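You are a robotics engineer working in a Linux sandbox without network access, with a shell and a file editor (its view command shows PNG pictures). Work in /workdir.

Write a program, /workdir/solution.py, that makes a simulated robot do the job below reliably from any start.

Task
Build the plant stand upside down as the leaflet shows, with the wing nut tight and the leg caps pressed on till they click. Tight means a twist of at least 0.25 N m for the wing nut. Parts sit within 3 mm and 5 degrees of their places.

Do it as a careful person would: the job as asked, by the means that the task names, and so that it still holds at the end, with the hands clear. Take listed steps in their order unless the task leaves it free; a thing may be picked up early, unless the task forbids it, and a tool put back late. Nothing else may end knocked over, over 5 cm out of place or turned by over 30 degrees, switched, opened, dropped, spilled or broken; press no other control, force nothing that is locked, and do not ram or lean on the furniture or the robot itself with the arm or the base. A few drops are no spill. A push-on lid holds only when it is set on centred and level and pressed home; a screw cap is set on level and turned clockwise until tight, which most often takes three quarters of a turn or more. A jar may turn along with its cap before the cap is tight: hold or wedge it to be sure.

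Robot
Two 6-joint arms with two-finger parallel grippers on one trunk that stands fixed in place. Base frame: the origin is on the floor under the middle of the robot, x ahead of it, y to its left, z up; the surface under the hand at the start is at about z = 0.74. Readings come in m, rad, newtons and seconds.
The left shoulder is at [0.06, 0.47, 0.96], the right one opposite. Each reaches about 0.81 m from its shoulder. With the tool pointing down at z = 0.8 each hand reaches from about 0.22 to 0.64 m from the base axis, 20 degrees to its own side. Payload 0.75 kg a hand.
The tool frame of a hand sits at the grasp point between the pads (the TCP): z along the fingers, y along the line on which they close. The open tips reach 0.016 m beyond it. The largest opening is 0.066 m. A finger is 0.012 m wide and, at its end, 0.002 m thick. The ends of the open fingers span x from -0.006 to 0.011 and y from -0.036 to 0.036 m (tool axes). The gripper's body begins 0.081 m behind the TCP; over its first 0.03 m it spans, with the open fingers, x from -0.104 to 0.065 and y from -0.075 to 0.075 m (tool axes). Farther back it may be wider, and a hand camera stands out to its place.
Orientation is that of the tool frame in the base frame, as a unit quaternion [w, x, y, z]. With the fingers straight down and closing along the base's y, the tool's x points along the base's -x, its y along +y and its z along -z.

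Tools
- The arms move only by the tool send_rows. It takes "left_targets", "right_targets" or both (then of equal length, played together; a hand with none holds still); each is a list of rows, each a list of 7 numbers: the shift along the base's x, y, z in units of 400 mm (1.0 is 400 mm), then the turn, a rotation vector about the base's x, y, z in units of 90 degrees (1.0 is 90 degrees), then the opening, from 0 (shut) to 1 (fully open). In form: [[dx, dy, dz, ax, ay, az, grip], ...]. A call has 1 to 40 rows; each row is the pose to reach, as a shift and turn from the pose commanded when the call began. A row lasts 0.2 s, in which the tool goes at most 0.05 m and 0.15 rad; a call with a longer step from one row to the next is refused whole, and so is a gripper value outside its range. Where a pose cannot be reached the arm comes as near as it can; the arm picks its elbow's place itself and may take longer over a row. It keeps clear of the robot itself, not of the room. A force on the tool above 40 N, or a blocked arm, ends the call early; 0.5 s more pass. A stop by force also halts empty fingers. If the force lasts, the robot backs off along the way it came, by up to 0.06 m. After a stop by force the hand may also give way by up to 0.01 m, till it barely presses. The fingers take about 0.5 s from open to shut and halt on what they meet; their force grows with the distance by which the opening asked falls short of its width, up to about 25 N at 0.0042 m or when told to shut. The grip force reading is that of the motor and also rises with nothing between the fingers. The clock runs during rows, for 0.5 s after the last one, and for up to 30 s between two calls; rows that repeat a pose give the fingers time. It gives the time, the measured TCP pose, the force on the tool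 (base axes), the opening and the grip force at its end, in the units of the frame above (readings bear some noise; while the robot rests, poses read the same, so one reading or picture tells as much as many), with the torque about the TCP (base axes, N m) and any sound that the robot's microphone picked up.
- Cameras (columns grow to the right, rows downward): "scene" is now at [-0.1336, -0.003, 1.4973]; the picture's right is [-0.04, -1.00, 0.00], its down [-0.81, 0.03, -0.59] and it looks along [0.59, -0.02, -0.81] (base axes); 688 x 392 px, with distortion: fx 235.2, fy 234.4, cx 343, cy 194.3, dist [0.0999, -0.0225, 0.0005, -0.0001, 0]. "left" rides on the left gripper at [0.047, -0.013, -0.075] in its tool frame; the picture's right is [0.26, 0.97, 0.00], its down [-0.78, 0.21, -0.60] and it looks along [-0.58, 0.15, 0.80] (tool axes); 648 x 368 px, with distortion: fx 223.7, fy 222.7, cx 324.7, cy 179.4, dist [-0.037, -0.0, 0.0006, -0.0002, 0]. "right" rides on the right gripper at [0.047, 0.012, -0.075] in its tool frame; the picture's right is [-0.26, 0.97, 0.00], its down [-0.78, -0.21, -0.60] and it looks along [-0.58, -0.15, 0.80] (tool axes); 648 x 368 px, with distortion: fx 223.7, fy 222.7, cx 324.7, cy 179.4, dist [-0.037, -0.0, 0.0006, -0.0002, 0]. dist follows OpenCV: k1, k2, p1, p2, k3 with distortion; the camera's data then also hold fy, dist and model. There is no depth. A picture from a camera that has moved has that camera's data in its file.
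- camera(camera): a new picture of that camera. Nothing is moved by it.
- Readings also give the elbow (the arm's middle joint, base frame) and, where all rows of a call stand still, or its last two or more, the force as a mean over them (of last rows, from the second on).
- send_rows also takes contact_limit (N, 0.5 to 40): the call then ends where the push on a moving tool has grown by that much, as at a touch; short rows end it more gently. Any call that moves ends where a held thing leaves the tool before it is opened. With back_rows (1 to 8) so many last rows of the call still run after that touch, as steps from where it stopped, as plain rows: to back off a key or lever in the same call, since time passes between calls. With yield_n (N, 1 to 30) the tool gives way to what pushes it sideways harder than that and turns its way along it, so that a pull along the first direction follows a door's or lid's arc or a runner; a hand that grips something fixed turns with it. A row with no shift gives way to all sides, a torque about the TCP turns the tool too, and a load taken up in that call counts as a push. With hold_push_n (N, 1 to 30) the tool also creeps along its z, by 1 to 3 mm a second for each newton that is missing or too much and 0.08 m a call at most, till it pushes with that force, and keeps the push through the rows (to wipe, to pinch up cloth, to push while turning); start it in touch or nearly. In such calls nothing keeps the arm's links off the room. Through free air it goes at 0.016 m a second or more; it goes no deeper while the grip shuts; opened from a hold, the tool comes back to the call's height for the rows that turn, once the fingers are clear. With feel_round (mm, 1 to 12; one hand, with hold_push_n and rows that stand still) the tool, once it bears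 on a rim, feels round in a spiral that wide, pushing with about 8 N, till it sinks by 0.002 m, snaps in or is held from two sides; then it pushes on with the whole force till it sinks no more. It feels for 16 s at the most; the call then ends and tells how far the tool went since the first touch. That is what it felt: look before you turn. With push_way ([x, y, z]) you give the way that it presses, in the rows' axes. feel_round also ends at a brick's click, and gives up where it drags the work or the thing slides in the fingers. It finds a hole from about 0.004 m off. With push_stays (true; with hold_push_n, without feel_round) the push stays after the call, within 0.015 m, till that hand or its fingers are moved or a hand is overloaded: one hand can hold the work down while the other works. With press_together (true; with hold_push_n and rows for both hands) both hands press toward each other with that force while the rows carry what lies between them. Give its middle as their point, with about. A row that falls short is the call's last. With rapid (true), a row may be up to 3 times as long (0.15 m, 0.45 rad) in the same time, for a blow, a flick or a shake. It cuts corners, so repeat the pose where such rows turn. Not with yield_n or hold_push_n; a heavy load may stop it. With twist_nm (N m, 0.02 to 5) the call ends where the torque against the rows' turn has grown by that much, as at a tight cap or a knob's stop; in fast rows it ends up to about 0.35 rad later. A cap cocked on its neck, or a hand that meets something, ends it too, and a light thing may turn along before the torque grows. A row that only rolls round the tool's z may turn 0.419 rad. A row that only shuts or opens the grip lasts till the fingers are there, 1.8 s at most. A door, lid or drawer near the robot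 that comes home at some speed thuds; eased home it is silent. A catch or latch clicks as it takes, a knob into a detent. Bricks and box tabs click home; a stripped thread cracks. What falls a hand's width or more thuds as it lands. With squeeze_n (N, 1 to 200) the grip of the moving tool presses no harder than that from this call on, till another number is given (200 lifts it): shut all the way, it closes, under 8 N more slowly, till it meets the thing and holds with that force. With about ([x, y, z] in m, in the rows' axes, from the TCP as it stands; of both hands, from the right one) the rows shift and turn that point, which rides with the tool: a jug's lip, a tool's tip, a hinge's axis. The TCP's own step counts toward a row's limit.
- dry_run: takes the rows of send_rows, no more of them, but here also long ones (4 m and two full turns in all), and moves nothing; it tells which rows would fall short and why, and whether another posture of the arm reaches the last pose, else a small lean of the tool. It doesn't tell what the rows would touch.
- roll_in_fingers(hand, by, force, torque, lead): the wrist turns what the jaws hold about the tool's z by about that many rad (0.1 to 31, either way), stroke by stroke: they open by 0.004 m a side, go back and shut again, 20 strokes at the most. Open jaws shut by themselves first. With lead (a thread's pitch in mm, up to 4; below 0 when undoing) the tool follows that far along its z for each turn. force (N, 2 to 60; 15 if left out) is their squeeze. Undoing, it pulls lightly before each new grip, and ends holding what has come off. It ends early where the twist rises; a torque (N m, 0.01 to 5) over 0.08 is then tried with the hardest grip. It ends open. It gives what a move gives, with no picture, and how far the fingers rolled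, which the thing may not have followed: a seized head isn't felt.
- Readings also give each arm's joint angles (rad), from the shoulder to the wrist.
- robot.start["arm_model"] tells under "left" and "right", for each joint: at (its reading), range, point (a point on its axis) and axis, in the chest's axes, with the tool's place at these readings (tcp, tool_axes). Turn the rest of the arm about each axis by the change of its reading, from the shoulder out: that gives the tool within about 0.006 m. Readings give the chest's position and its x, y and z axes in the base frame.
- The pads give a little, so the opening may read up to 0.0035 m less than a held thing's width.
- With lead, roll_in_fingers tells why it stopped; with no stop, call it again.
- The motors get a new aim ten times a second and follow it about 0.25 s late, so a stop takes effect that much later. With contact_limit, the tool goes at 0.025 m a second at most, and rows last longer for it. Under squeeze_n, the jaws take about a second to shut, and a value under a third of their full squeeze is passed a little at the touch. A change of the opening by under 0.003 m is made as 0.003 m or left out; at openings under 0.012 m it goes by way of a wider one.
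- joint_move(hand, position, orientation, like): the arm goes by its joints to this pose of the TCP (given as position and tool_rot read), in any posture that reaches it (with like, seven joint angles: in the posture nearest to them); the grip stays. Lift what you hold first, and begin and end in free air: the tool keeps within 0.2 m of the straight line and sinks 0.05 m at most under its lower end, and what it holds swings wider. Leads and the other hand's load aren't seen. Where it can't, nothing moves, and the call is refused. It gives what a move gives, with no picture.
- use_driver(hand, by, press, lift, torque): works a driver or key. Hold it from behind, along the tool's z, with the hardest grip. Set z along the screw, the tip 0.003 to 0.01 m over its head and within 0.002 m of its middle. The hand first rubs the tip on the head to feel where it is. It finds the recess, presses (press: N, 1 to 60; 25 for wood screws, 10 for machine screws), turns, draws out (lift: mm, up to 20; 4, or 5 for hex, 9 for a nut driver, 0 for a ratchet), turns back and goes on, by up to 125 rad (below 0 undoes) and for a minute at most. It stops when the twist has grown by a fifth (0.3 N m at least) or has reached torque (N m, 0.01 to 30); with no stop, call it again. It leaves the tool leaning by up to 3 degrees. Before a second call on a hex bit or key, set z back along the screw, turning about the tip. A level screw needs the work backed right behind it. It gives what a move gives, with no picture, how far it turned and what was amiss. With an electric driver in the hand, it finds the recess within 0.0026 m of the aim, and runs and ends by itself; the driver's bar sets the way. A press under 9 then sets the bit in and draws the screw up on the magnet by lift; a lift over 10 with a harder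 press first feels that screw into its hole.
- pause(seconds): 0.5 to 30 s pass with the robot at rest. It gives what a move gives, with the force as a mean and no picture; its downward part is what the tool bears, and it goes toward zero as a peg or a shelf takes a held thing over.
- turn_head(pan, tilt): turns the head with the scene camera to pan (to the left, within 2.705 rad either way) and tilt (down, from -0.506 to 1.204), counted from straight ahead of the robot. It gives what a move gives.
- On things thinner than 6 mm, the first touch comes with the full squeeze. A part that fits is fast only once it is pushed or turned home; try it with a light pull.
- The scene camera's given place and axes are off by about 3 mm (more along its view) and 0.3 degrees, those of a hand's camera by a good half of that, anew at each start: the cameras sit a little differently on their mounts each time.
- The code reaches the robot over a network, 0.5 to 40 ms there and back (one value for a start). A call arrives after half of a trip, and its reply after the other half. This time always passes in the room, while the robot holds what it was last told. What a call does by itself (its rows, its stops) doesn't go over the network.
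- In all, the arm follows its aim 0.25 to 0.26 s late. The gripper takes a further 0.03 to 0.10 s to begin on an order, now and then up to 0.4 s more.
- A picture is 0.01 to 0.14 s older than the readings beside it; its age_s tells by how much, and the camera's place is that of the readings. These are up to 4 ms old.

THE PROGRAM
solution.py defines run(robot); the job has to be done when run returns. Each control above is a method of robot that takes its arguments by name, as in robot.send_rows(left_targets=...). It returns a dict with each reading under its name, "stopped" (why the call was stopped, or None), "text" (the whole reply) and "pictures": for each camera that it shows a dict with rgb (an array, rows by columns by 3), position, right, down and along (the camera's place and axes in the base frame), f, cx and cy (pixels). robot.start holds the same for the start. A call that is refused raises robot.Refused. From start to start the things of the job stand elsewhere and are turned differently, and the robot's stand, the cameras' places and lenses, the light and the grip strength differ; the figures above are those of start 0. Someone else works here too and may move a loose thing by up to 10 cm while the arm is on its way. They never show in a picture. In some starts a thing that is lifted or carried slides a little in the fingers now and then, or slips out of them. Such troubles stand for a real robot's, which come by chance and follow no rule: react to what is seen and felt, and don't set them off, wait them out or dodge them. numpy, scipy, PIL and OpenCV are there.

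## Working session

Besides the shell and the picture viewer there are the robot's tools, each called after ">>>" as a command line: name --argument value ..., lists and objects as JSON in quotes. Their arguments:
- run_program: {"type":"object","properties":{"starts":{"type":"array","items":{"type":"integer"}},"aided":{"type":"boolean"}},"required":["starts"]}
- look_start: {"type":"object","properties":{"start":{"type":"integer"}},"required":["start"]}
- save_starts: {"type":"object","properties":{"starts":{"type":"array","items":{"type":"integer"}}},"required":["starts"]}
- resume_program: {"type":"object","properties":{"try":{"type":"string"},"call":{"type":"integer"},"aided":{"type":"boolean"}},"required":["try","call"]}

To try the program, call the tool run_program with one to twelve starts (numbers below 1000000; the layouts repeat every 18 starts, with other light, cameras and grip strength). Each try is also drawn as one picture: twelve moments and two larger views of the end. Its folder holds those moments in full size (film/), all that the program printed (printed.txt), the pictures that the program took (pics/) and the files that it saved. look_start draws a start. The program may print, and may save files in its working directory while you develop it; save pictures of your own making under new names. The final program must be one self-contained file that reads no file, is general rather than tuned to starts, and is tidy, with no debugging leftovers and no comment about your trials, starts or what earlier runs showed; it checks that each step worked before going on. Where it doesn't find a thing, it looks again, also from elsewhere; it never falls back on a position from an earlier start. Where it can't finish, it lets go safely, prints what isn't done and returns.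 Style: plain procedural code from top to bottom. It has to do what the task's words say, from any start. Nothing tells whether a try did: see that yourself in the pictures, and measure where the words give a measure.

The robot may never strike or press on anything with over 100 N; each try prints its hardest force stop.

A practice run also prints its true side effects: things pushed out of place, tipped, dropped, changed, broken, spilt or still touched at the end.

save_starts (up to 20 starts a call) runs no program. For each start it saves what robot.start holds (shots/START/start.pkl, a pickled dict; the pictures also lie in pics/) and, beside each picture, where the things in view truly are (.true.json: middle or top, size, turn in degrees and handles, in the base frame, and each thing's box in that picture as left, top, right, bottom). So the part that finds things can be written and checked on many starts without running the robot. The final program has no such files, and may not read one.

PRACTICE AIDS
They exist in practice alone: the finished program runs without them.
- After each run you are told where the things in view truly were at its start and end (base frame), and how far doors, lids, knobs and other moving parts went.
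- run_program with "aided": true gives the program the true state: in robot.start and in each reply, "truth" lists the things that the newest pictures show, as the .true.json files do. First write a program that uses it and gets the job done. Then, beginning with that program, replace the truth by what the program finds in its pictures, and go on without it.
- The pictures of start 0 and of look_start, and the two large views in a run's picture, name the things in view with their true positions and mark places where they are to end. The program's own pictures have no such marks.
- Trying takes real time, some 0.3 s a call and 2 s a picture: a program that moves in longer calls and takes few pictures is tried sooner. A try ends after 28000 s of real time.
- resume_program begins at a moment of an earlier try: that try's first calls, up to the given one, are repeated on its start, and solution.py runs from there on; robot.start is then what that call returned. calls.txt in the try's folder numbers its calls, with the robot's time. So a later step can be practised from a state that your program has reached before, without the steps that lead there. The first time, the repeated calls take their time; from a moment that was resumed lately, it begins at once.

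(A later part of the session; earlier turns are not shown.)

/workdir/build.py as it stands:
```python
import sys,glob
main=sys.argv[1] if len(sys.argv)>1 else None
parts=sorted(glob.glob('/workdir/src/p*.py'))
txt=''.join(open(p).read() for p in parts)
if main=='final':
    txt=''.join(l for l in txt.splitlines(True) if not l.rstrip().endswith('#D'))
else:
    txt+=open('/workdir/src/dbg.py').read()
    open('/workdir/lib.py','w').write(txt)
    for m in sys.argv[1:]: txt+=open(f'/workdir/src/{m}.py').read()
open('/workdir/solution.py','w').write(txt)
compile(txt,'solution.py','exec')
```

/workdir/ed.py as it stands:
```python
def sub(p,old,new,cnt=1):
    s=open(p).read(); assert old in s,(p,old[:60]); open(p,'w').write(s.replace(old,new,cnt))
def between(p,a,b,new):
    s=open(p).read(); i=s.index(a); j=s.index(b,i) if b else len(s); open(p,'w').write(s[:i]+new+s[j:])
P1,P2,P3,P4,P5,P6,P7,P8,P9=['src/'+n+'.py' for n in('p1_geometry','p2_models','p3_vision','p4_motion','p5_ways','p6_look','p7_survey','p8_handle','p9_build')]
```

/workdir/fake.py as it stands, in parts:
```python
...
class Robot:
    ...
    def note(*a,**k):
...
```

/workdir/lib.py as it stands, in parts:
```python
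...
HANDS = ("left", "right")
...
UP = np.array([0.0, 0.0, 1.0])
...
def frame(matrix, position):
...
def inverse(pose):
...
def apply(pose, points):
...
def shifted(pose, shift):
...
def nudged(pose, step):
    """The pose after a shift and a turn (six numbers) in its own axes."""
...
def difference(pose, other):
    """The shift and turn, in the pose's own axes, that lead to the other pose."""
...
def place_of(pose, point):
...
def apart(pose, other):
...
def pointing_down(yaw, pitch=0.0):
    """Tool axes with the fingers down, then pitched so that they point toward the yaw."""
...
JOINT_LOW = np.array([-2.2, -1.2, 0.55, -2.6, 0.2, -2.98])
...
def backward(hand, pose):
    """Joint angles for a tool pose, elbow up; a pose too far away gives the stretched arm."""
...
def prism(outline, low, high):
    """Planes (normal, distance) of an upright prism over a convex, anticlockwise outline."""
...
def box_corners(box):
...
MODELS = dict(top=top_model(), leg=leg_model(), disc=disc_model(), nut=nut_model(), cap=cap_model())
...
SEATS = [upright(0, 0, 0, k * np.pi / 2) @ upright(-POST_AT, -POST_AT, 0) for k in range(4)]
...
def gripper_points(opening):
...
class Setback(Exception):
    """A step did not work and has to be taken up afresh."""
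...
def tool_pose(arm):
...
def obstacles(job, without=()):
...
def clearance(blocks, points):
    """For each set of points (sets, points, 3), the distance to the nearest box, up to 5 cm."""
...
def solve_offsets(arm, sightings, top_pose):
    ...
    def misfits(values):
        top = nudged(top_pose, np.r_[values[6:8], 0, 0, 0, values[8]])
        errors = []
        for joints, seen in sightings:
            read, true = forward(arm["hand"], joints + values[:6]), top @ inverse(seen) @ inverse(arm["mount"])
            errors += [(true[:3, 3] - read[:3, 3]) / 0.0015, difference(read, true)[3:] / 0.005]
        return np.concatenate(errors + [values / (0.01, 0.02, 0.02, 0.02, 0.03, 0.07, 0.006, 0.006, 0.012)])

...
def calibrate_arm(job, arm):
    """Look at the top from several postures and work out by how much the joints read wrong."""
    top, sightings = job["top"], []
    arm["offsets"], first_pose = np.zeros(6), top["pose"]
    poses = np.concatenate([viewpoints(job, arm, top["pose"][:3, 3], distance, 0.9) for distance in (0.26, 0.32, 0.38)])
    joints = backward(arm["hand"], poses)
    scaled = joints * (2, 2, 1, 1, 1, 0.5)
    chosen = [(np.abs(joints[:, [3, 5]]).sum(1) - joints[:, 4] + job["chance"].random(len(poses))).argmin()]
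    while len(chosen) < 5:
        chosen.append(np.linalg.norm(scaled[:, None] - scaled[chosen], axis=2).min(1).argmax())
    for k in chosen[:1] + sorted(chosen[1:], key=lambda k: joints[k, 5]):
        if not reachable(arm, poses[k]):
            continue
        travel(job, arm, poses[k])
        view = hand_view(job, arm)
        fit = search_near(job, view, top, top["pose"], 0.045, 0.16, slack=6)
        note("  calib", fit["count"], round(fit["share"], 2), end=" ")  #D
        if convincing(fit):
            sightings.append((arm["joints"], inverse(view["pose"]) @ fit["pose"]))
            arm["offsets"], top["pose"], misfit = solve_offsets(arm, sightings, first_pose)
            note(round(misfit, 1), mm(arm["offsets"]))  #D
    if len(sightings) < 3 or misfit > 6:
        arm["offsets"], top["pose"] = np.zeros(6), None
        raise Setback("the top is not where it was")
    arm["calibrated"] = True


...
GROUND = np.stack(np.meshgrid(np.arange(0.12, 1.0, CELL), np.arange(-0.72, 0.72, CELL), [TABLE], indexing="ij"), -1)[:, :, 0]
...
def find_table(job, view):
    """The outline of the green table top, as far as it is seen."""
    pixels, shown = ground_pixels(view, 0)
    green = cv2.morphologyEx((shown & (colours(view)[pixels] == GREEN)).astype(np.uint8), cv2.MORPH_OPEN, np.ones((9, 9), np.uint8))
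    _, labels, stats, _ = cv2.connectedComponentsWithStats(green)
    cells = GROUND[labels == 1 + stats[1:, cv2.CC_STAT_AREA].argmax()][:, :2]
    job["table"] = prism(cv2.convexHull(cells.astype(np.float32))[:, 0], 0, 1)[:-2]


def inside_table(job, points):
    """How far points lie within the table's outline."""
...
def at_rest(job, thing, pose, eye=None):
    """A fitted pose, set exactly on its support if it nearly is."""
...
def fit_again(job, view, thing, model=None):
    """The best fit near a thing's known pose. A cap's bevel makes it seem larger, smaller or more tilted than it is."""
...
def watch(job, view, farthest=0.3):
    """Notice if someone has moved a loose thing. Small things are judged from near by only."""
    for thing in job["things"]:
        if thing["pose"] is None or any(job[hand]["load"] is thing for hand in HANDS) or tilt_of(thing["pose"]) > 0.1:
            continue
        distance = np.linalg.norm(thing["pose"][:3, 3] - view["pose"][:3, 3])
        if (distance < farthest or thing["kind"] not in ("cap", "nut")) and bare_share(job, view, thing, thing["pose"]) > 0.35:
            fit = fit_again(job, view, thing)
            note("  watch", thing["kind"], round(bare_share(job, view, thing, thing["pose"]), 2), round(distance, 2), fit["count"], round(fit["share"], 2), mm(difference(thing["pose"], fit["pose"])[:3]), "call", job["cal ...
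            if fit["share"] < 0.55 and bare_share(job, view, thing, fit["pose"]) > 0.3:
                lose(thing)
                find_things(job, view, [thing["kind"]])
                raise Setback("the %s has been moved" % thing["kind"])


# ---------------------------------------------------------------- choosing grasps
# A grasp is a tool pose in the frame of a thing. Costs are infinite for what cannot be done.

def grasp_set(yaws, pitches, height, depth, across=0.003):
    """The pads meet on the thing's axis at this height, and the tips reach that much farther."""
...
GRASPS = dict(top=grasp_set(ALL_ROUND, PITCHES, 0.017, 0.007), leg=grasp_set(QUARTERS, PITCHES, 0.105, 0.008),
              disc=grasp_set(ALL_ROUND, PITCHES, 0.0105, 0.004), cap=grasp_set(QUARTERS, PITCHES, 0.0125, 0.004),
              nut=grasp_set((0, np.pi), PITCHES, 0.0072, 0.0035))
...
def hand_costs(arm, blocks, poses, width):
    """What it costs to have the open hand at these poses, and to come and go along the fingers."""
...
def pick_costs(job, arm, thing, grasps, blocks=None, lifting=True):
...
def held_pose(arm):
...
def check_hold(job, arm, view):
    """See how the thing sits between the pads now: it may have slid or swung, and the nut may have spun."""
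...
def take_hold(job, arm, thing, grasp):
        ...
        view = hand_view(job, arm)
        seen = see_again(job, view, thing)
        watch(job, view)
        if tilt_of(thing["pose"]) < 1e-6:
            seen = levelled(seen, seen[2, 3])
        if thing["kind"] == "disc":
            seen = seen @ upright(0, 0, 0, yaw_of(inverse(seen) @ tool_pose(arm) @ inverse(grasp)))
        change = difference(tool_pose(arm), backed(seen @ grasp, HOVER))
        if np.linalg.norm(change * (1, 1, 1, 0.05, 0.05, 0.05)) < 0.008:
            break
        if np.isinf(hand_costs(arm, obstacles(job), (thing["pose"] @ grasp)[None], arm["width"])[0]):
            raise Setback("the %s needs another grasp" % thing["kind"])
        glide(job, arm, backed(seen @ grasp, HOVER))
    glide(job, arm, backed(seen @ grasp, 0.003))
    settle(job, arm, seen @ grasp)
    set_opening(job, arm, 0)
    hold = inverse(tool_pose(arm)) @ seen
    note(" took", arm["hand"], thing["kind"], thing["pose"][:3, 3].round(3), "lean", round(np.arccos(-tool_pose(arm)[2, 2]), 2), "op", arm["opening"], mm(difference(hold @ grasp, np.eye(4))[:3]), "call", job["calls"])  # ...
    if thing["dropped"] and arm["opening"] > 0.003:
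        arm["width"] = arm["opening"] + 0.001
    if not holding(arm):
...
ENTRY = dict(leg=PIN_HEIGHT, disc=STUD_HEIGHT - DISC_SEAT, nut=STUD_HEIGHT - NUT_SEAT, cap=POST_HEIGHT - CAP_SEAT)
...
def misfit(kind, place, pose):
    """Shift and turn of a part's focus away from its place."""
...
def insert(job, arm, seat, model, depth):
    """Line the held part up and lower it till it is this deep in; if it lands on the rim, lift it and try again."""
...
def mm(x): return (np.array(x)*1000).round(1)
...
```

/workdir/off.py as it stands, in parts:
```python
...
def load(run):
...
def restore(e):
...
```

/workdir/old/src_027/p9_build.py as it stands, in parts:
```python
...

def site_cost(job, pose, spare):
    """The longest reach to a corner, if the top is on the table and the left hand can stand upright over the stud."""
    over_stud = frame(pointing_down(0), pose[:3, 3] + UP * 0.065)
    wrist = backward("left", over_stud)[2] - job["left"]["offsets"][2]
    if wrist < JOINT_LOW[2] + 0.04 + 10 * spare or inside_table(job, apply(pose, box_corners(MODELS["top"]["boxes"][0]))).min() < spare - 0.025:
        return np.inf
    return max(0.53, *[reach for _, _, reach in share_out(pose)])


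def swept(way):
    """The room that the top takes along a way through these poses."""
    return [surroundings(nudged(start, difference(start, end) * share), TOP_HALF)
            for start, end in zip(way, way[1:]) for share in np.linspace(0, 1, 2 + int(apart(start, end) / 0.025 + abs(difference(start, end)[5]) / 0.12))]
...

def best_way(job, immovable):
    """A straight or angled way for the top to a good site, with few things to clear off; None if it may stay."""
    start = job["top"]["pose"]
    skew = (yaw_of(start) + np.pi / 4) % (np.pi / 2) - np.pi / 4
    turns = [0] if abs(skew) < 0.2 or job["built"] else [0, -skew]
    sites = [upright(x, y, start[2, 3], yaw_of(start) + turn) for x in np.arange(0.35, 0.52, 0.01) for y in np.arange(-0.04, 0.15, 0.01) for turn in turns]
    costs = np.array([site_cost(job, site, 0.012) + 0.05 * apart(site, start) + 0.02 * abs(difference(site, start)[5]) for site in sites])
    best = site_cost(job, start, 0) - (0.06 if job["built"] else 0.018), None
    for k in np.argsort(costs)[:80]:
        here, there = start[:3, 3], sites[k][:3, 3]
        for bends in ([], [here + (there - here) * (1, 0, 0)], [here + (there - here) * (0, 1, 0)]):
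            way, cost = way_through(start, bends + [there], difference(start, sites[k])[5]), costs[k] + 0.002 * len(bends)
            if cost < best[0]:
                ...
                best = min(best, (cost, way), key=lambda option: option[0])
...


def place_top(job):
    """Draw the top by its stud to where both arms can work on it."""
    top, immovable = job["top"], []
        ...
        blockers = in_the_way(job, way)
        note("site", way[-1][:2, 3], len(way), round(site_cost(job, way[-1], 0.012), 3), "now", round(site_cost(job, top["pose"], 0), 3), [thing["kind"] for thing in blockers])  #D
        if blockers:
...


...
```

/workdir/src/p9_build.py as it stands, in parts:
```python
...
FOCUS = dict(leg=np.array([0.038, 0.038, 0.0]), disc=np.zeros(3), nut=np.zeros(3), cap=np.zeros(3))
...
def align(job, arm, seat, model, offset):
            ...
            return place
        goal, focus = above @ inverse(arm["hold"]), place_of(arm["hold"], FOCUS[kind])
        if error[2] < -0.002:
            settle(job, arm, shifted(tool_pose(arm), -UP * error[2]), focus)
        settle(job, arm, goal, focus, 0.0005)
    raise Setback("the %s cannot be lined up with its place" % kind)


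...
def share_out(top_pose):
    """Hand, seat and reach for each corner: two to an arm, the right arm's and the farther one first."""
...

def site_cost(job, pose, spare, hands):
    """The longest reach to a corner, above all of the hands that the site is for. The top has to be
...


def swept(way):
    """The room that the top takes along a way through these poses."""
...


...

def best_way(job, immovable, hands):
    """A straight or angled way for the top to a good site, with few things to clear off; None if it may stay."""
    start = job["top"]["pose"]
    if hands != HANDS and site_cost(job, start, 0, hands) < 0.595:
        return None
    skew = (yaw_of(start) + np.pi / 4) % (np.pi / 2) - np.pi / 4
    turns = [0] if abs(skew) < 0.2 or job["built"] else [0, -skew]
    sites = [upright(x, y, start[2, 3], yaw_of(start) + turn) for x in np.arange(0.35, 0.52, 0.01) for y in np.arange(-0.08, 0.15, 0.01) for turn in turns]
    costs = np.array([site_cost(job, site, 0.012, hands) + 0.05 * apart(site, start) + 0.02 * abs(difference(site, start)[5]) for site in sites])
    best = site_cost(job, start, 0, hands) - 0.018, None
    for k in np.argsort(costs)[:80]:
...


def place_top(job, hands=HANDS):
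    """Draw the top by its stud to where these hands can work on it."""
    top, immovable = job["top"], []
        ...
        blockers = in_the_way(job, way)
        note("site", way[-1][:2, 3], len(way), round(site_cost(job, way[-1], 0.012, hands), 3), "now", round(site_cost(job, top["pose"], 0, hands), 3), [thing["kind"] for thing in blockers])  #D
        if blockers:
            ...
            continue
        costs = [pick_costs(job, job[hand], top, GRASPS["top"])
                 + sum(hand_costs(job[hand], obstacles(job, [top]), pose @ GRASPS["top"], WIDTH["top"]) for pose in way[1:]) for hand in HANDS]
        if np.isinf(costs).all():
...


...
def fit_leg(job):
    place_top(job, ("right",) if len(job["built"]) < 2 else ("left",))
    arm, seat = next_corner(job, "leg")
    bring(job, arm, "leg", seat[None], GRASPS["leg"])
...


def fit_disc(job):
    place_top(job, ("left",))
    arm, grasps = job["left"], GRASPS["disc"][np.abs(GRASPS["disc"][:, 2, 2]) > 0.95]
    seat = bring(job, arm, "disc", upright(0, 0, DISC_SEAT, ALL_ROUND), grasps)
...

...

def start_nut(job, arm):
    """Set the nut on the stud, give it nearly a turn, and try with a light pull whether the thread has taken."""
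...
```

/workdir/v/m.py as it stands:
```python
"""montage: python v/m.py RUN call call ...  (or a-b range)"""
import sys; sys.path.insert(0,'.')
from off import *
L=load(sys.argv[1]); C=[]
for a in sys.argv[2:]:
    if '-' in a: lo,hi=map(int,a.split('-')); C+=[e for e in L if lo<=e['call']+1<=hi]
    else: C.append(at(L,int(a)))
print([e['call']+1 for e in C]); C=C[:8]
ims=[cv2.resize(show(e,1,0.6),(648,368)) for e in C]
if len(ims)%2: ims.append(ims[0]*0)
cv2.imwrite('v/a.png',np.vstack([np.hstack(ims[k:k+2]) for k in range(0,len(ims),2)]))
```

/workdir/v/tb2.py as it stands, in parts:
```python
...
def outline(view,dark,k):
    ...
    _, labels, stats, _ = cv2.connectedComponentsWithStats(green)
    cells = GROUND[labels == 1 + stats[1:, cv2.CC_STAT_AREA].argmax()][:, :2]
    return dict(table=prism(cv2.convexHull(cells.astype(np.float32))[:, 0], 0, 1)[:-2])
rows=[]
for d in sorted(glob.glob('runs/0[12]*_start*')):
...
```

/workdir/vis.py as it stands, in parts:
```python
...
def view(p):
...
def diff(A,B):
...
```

```bash
cd /workdir; cat > v/al.py <<'EOF'
import sys; sys.path.insert(0,'.')
from off import *
L=load(sys.argv[1])
for e in L:
    if int(sys.argv[2])<=e['call']+1<=int(sys.argv[3]) and e['arm'] and e['arm']['load']:
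        job,arm,v=restore(e); kind=arm['load']['kind']; h0=arm['hold']
        check_hold(job,arm,v); f=fit_again(job,v,job['top'])
        seat=min(SEATS,key=lambda s:apart(f['pose']@s,held_pose(arm)))
        print(e['call']+1,f['count'],round(f['share'],2),'err',mm(misfit(kind,shifted(f['pose']@seat,UP*(ENTRY[kind]+.004)),held_pose(arm))),'hold',mm(difference(h0,arm['hold'])),'top',mm(difference(job['top']['pose'],f['pose'])),arm['joints'].round(3))
EOF
python v/al.py 028_start101 290 331;  python v/m.py 028_start101 300-325
```

```text
291 201 0.94 err [  87.3 -174.8  -19.1   -4.3    2.  -411.2] hold [-0.3 -0.3  1.   3.   2.5 -0.3] top [-0.3 -1.7  1.   5.4 -2.7 -3. ] [ 0.668  0.19   2.009  0.021  0.927 -0.473]
293 241 0.73 err [-1.9 -1.1 14.6 -3.5 14.   9.4] hold [ 0.  -0.1 -0.5 -1.3  1.3  4. ] top [  1.6  -0.6  -0.9  -0.5 -14.1  -8.3] [ 1.075  0.349  1.639  0.017  1.14  -0.476]
298 239 0.74 err [ 1.2  1.1 -1.3 11.  -0.2 -6.1] hold [-0.4  0.2  0.4  4.6  2.7 -2.4] top [ -1.2  -0.6   0.7  -6.2 -11.2   1.7] [ 1.08   0.368  1.664  0.005  1.086 -0.454]
303 239 0.75 err [ -1.3  -1.4   1.3 -11.7   3.5   0.1] hold [-0.  -0.1  0.1  0.8  0.8  0.7] top [  1.    0.3  -0.8   2.5 -15.2   3.2] [ 1.085  0.37   1.658 -0.003  1.103 -0.454]
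308 241 0.74 err [ 1.8  1.9 -1.4 23.9 -4.6  3.4] hold [-0.2  1.6 -0.4 13.3  1.7  0.2] top [ -0.9  -0.4   0.5  -5.4 -10.9  -2.9] [ 1.081  0.365  1.672 -0.002  1.079 -0.459]
313 238 0.75 err [ -0.7  -2.3   1.2 -14.8   2.1   2.5] hold [-0.  -0.2  0.1 -1.5  0.1  0.9] top [  0.6  -0.   -0.4   1.2 -12.7   0.3] [ 1.088  0.375  1.646 -0.012  1.124 -0.447]
318 243 0.76 err [ 0.1 -1.1 -1.3 -1.3  2.7  0.4] hold [ 0.   0.1 -0.  -1.8  0.6 -1.2] top [ -1.    0.2   0.6  -4.  -12.6   0.5] [ 1.086  0.372  1.656 -0.007  1.108 -0.45 ]
323 248 0.78 err [ -1.   -0.8   1.5 -12.3  -1.   -2.7] hold [ 0.1 -0.1 -0.4 -3.8 -1.9  1. ] top [  1.4   0.   -0.6   2.9 -12.7   3. ] [ 1.087  0.37   1.653 -0.009  1.112 -0.447]
327 230 0.72 err [ 1.4 -0.  -1.1  9.4 -2.8  6.6] hold [-0.1 -0.   0.3  0.5  1.5 -0.1] top [-1.  -0.2  0.5 -5.  -9.6 -4.2] [ 1.081  0.365  1.667 -0.003  1.091 -0.461]
[303, 308, 313, 318, 323]
```

View /workdir/v/a.png

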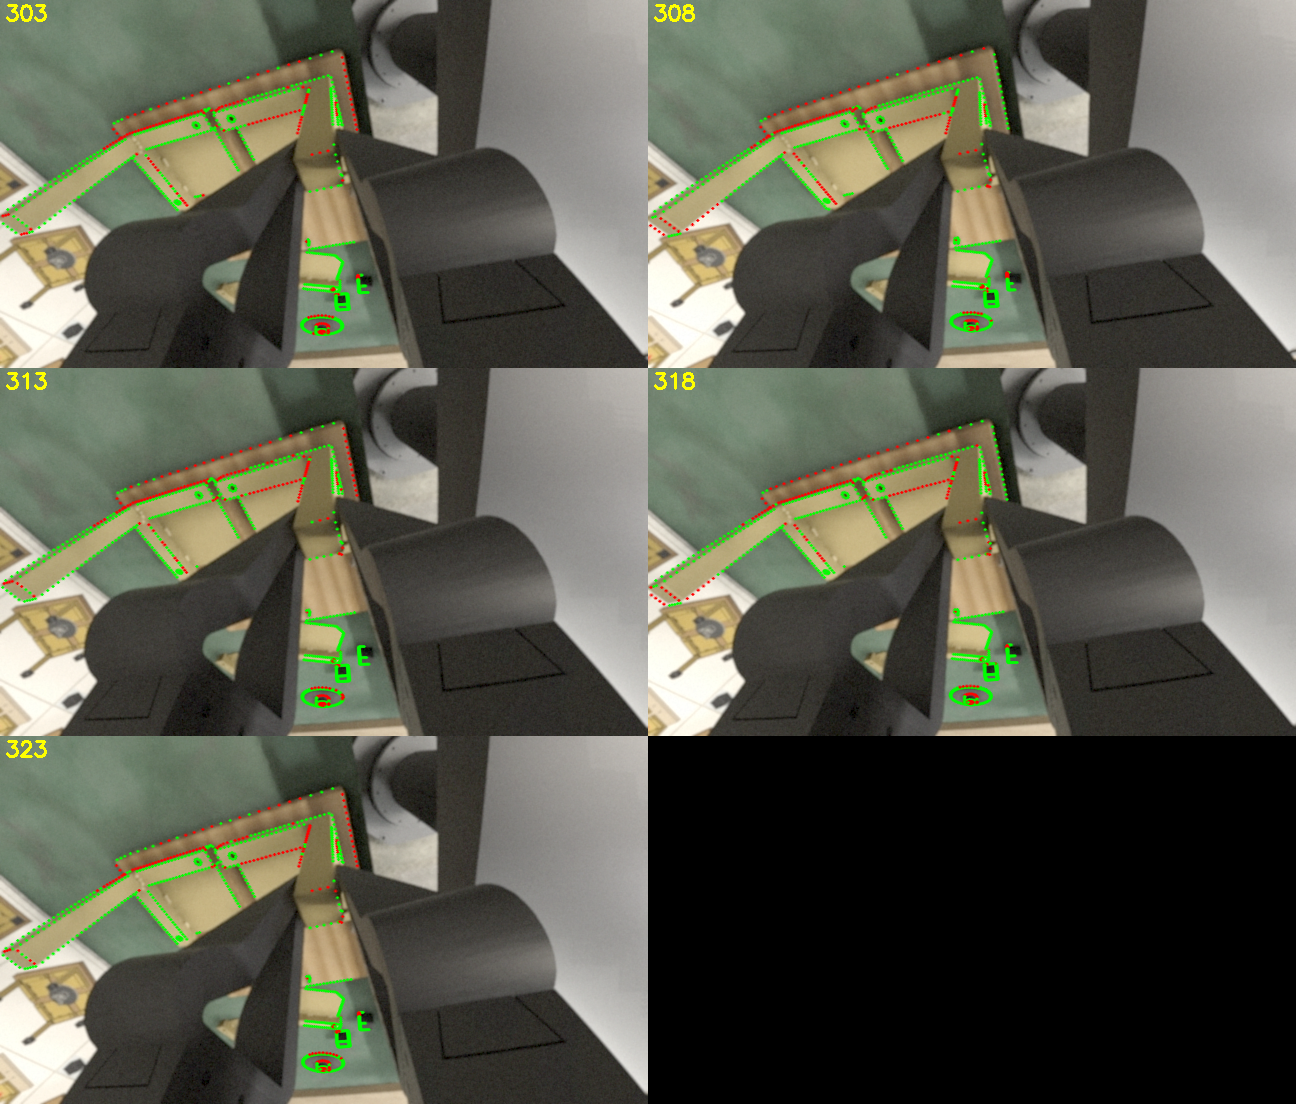

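```bash
cd /workdir; cat > e29.py <<'EOF'
from ed import *
# one site for the top
between(P9, 'def site_cost(', 'def swept(', '''def site_cost(job, pose, spare):
    """The longest reach to a corner, weighed against how far the top juts over the table's edge.
    The left hand has to be able to stand upright over the stud."""
    elbow = backward("left", frame(pointing_down(0), pose[:3, 3] + UP * 0.065))[2] - job["left"]["offsets"][2]
    jut = -inside_table(job, apply(pose, box_corners(MODELS["top"]["boxes"][0]))).min()
    if elbow < JOINT_LOW[2] + 0.04 + 10 * spare or jut > 0.057 - spare:
        return np.inf
    reach = max(0.53, *[reach for _, _, reach in share_out(pose)])
    return reach + 2 * max(0, reach - 0.575) + max(0, jut - 0.013)


''')
sub(P9, 'def best_way(job, immovable, hands):', 'def best_way(job, immovable):')
sub(P9, '''    if hands != HANDS and site_cost(job, start, 0, hands) < 0.595:
        return None
''', '''    if job["built"] and site_cost(job, start, -0.006) < 0.8:
        return None
''')
sub(P9, 'site_cost(job, site, 0.012, hands) +', 'site_cost(job, site, 0.012) +')
sub(P9, 'best = site_cost(job, start, 0, hands) - 0.018, None', 'best = site_cost(job, start, 0) - 0.022, None')
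sub(P9, '''def place_top(job, hands=HANDS):
    """Draw the top by its stud to where these hands can work on it."""''', '''def place_top(job):
    """Draw the top by its stud to where both arms can work on it, best with a pad square behind the stud."""''')
sub(P9, 'best_way(job, immovable, hands)', 'best_way(job, immovable)')
sub(P9, 'site_cost(job, way[-1], 0.012, hands), 3), "now", round(site_cost(job, top["pose"], 0, hands), 3)', 'site_cost(job, way[-1], 0.012), 3), "now", round(site_cost(job, top["pose"], 0), 3)')
sub(P9, '''        costs = [pick_costs(job, job[hand], top, GRASPS["top"])
''', '''        strokes = np.diff(np.array(way)[:, :3, 3], axis=0)
        askew = np.abs((top["pose"] @ GRASPS["top"])[:, :3, 0] @ strokes.T).sum(1) / np.linalg.norm(strokes, axis=1).sum()
        costs = [pick_costs(job, job[hand], top, GRASPS["top"]) + askew * (0.6 + len(job["built"]))
''')
sub(P9, '''    place_top(job, ("right",) if len(job["built"]) < 2 else ("left",))
''', '''    place_top(job)
''')
sub(P9, '''def fit_disc(job):
    place_top(job, ("left",))
''', '''def fit_disc(job):
    place_top(job)
''')
sub(P9, '''        place_top(job, ("left",))
        start_nut''', '''        start_nut''')
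# damped corrections
sub(P9, '''        goal, focus = above @ inverse(arm["hold"]), place_of(arm["hold"], FOCUS[kind])
        if error[2] < -0.002:
''', '''        goal, focus = above @ inverse(arm["hold"]), place_of(arm["hold"], FOCUS[kind])
        if look > 1:
            goal = nudged(tool_pose(arm), 0.65 * difference(tool_pose(arm), goal))
        if error[2] < -0.002:
''')
# table outline
sub(P7, '''    """The outline of the green table top, as far as it is seen."""''', '''    """The outline of the green table top, as far as it is seen. Its front edge is straight; what juts out there is floor."""''')
sub(P7, '''    cells = GROUND[labels == 1 + stats[1:, cv2.CC_STAT_AREA].argmax()][:, :2]
    job["table"] = prism(cv2.convexHull(cells.astype(np.float32))[:, 0], 0, 1)[:-2]
''', '''    table = labels == 1 + stats[1:, cv2.CC_STAT_AREA].argmax()
    table[:int(np.percentile(table.argmax(0)[table.any(0)], 40))] = False
    job["table"] = prism(cv2.convexHull(GROUND[table][:, :2].astype(np.float32))[:, 0], 0, 1)[:-2]
''')
# legs near by
sub(P7, '''    """Notice if someone has moved a loose thing. Small things are judged from near by only."""''', '''    """Notice if someone has moved a loose thing, and touch up the poses of legs that are near. Small things are judged from near by only."""''')
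sub(P7, '''                raise Setback("the %s has been moved" % thing["kind"])
''', '''                raise Setback("the %s has been moved" % thing["kind"])
        if thing["kind"] == "leg" and distance < 0.25:
            fit = fit_again(job, view, thing)
            if fit["share"] > 0.8 and fit["count"] > 80:
                note("  touch up", fit["count"], round(fit["share"], 2), mm(difference(thing["pose"], fit["pose"]))) if apart(thing["pose"], fit["pose"]) > 0.006 else 0  #D
                thing["pose"] = at_rest(job, thing, fit["pose"])
''')
sub(P8, '''        if np.linalg.norm(change * (1, 1, 1, 0.05, 0.05, 0.05)) < 0.008:
            break
        if np.isinf(hand_costs(arm, obstacles(job), (thing["pose"] @ grasp)[None], arm["width"])[0]):
            raise Setback("the %s needs another grasp" % thing["kind"])
''', '''        gap = clearance(obstacles(job, [thing]), apply(thing["pose"] @ grasp, gripper_points(arm["opening"]))[None])[0]
        if np.linalg.norm(change * (1, 1, 1, 0.05, 0.05, 0.05)) < 0.008 and gap > 0.001:
            break
        if np.isinf(hand_costs(arm, obstacles(job), (thing["pose"] @ grasp)[None], arm["width"])[0]):
            raise Setback("the %s needs another grasp" % thing["kind"])
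''')
# calibration
sub(P6, '''        chosen.append(np.linalg.norm(scaled[:, None] - scaled[chosen], axis=2).min(1).argmax())
''', '''        chosen.append((np.linalg.norm(scaled[:, None] - scaled[chosen], axis=2).min(1) + 0.2 * job["chance"].random(len(poses))).argmax())
''')
sub(P6, '''            sightings.append((arm["joints"], inverse(view["pose"]) @ fit["pose"]))
''', '''            sightings.append((arm["joints"], inverse(view["pose"]) @ fit["pose"], fit["share"]))
            sightings = [one for one in sightings if one[2] > max(other[2] for other in sightings) - 0.16]
''')
sub(P6, 'for joints, seen in sightings:', 'for joints, seen, _ in sightings:')
EOF
python e29.py; grep -n "hands" src/p9_build.py; python build.py xrun; (python fake.py 18 19 20 21 22 23 24 25 26 > v/f1.txt 2>&1 &) ; python fake.py 27 28 29 30 31 32 33 34 35 > v/f2.txt 2>&1; sleep 20; cat v/f1.txt v/f2.txt | grep "^#\|site\|FAILED\|Error\|HEAVY\|torque 9\|tight" | cut -c1-120
```

```text
513:def free_hands(job):
532:            free_hands(job)
542:    free_hands(job)
# 18
site [ 0.35 -0.01] 2 0.547 now inf ['leg']
site [ 0.35 -0.01] 2 0.547 now inf []
# 19
site [0.38 0.01] 3 0.56 now inf ['leg']
site [0.38 0.01] 3 0.56 now inf []
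# 20
site [ 0.4 -0. ] 2 0.626 now inf ['leg']
site [ 0.4 -0. ] 2 0.626 now inf []
 bring right leg cost 2.43 torque 9.1 r 0.579
# 21
site [0.38 0.03] 2 0.567 now inf ['leg']
site [0.38 0.03] 2 0.567 now inf []
tight way right -0.06
tight way right -0.01
# 22
site [ 0.38 -0.01] 2 0.571 now inf ['leg', 'cap', 'cap']
site [ 0.38 -0.01] 2 0.571 now inf ['cap', 'cap']
site [ 0.38 -0.01] 2 0.571 now inf ['cap']
site [ 0.38 -0.01] 2 0.571 now inf []
tight way left -0.04
tight way left -0.01
# 23
site [ 0.35 -0.  ] 2 0.54 now 0.749 ['leg', 'leg']
site [ 0.35 -0.  ] 2 0.54 now 0.749 ['leg']
site [ 0.35 -0.  ] 2 0.54 now 0.749 []
# 24
site [ 0.35 -0.  ] 2 0.54 now 0.572 []
# 25
site [ 0.35 -0.  ] 6 0.54 now 0.828 []
# 26
site [ 0.36 -0.01] 2 0.548 now 0.666 []
tight way right -0.06
# 27
site [0.36 0.01] 2 0.548 now inf ['leg', 'leg']
site [0.36 0.01] 2 0.548 now inf ['leg']
site [0.36 0.01] 2 0.548 now inf []
# 28
site [ 0.38 -0.  ] 4 0.56 now inf []
# 29
site [ 0.35 -0.  ] 2 0.545 now inf []
tight way left -0.59
tight way left -0.3
# 30
site [0.39 0.04] 2 0.576 now inf []
 bring left leg cost 2.15 torque 9.0 r 0.566
# 31
site [0.37 0.03] 2 0.558 now 0.627 []
# 32
site [0.36 0.01] 3 0.547 now inf ['leg']
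site [0.36 0.01] 3 0.547 now inf []
# 33
site [ 0.37 -0.02] 3 0.567 now inf ['cap']
site [ 0.37 -0.02] 3 0.567 now inf []
tight way left -0.02
tight way left -0.0
# 34
site [ 0.36 -0.01] 2 0.545 now 0.618 []
# 35
site [ 0.35 -0.03] 2 0.566 now inf ['leg']
site [ 0.35 -0.03] 2 0.566 now inf []
```

```bash
cd /workdir; cat src/xdrop.py; cut -c1-200 src/xplan.py; cat build.py; sed -n 336,341p runs/028_start128/calls.txt; ls runs/028_start128/state*
```

```text
def drop(job, kind, where, height, tilt):
    thing = min(loose(job, kind), key=lambda t: np.linalg.norm(t["pose"][:2, 3] - where))
    arm = arms_for(job, thing)[0]
    costs = pick_costs(job, arm, thing, GRASPS[kind])
    pick(job, arm, thing, GRASPS[kind][costs.argmin()])
    rng = job["chance"]
    for k in range(3000):
        goal = frame(pointing_down(rng.uniform(-3.14, 3.14), rng.uniform(0.7, 1) * tilt * rng.choice([-1, 1])), (*where, TABLE + height))
        if reachable(arm, goal, 0.1) and room(obstacles(job, [thing]), goal[None], gripper_points(0.05))[0] > 0.012:
            break
    else:
        note("no drop pose"); goal = tool_pose(arm)
    travel(job, arm, goal)
    note("DROP", kind, where, height)
    look_below(job, arm)


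def run(robot):
    NOTES[0] = open("notes.txt", "w")
    name, st = pickle.load(open(STATE, "rb"))
    job = revive(robot, st)
    try:
        for k, (drops, step) in enumerate(PLAN):
            for d in drops:
                try:
                    drop(job, *d)
                except Setback as e:
                    note("DROP FAILED", e)
            trouble = attempt(job, step)
            if trouble:
                print("Stopped", trouble); break
        else:
            print("built")
        attempt(job, withdraw)
    finally:
        save_log(); print(len(TROUBLES), "setbacks")

STATE = "/workdir/runs/022_start82/state_0543.pkl"
PLAN = [([("cap", (0.42, 0.3), 0.13, 0.7), ("cap", (0.33, 0.21), 0.15, 0.7)], fit_cap), ([], fit_cap),
        ([("cap", (0.42, -0.3), 0.13, 0.7), ("cap", (0.40, -0.03), 0.15, 0.5)], fit_cap), ([], fit_cap)]
import sys,glob
main=sys.argv[1] if len(sys.argv)>1 else None
parts=sorted(glob.glob('/workdir/src/p*.py'))
txt=''.join(open(p).read() for p in parts)
if main=='final':
    txt=''.join(l for l in txt.splitlines(True) if not l.rstrip().endswith('#D'))
else:
    txt+=open('/workdir/src/dbg.py').read()
    open('/workdir/lib.py','w').write(txt)
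    for m in sys.argv[1:]: txt+=open(f'/workdir/src/{m}.py').read()
open('/workdir/solution.py','w').write(txt)
compile(txt,'solution.py','exec')
336 663.6 s send_rows
337 665.1 s send_rows
338 667.3 s send_rows
339 667.4 s camera
340 674.2 s send_rows
341 675.7 s send_rows
runs/028_start128/state_0003.pkl
runs/028_start128/state_0053.pkl
runs/028_start128/state_0089.pkl
runs/028_start128/state_0114.pkl
runs/028_start128/state_0129.pkl
runs/028_start128/state_0241.pkl
runs/028_start128/state_0306.pkl
runs/028_start128/state_0339.pkl
runs/028_start128/state_0351.pkl
runs/028_start128/state_0364.pkl
runs/028_start128/state_0378.pkl
runs/028_start128/state_0392.pkl
runs/028_start128/state_0406.pkl
runs/028_start128/state_0419.pkl
runs/028_start128/state_0432.pkl
runs/028_start128/state_0445.pkl
```

```bash
cd /workdir; cat > src/xplan.py <<'EOF'

STATE = "/workdir/runs/028_start128/state_0339.pkl"
PLAN = [([], fit_leg)]
EOF
python build.py xdrop xplan
```

```text
(no output)
```

>>> resume_program --try "028_start128" --call 339

```text
start 128: the program ran to its end; ended at 783 s after 61 calls; force stops 1, the hardest at 45 N; side effects: none; picture: runs/029_start128/film.png
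truly, at the start (base frame, m): oak top middle [0.533, -0.041, 0.764], turned -87.0 degrees; short gold leg middle [0.468, 0.184, 0.8], turned -40.0 degrees; short gold leg middle [0.6, -0.415, 0.8], turned -84.0 degrees; short gold leg middle [0.495, -0.232, 0.8], turned -86.0 degrees; short gold leg middle [0.659, 0.263, 0.8], turned 30.0 degrees; clamp disc middle [0.471, 0.399, 0.748], turned -49.0 degrees; leg cap middle [0.531, -0.554, 0.75], turned 26.0 degrees; leg cap middle [0.408, -0.386, 0.75], turned -124.0 degrees; leg cap middle [0.375, -0.237, 0.75], turned -146.0 degrees; leg cap middle [0.594, -0.201, 0.75], turned 165.0 degrees; wing nut middle [0.642, 0.449, 0.753], turned 118.0 degrees
truly, at the end (base frame, m): oak top middle [0.399, -0.002, 0.764], turned -80.0 degrees; short gold leg middle [0.445, 0.064, 0.82], turned -169.0 degrees; short gold leg middle [0.354, -0.069, 0.82], turned 10.0 degrees; short gold leg middle [0.465, -0.049, 0.82], turned 100.0 degrees; short gold leg middle [0.566, 0.308, 0.8], turned -35.0 degrees; clamp disc middle [0.471, 0.399, 0.748], turned -49.0 degrees; leg cap middle [0.531, -0.554, 0.75], turned 26.0 degrees; leg cap middle [0.408, -0.386, 0.75], turned -124.0 degrees; leg cap middle [0.366, 0.429, 0.75], turned -76.0 degrees; leg cap middle [0.367, 0.344, 0.75], turned -174.0 degrees; wing nut middle [0.642, 0.449, 0.753], turned 118.0 degrees; stop pin middle [0.42, 0.94, 0.77], turned -90.0 degrees
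built
0 setbacks
```

```bash
cd /workdir; cat runs/029_start128/notes.txt | cut -c1-150 | head -12; python build.py xrun; cp -r src old/src_030
```

```text
== fit_leg call 339 t 1
site [ 0.4 -0. ] 2 0.623 now inf []
 took right top [ 0.434 -0.068  0.76 ] lean 0.0 op 0.009 [-0.8 -0.2 -0.7] call 346
  slid 1 1.5 steps 5 lag [ 35.8 -25.    5.3  28.3 -17.5   2.6] [ 5.5 -8.1  0.7]
 took left leg [0.425 0.22  0.74 ] lean 0.16 op 0.0158 [ 0.4 -0.6 -0.8] call 362
 bring left leg cost 1.71 torque 8.5 r 0.545
tight way left -0.02
  aligned 4 [ 0.  -0.7 -0.2 -1.9 -1.  -1.4] call 387
  sink 0:12.2 0:7.8 0:4.2
  in [ 0.1  0.   3.9 -9.7  5.2 -2.3]
  sink 0:1.4 0:1.4 3:1.3 6:1.5
 inspect leg 172 0.95 [ 0.2 -0.1 -0.5 -7.7 -4.5  8.6] call 399
```

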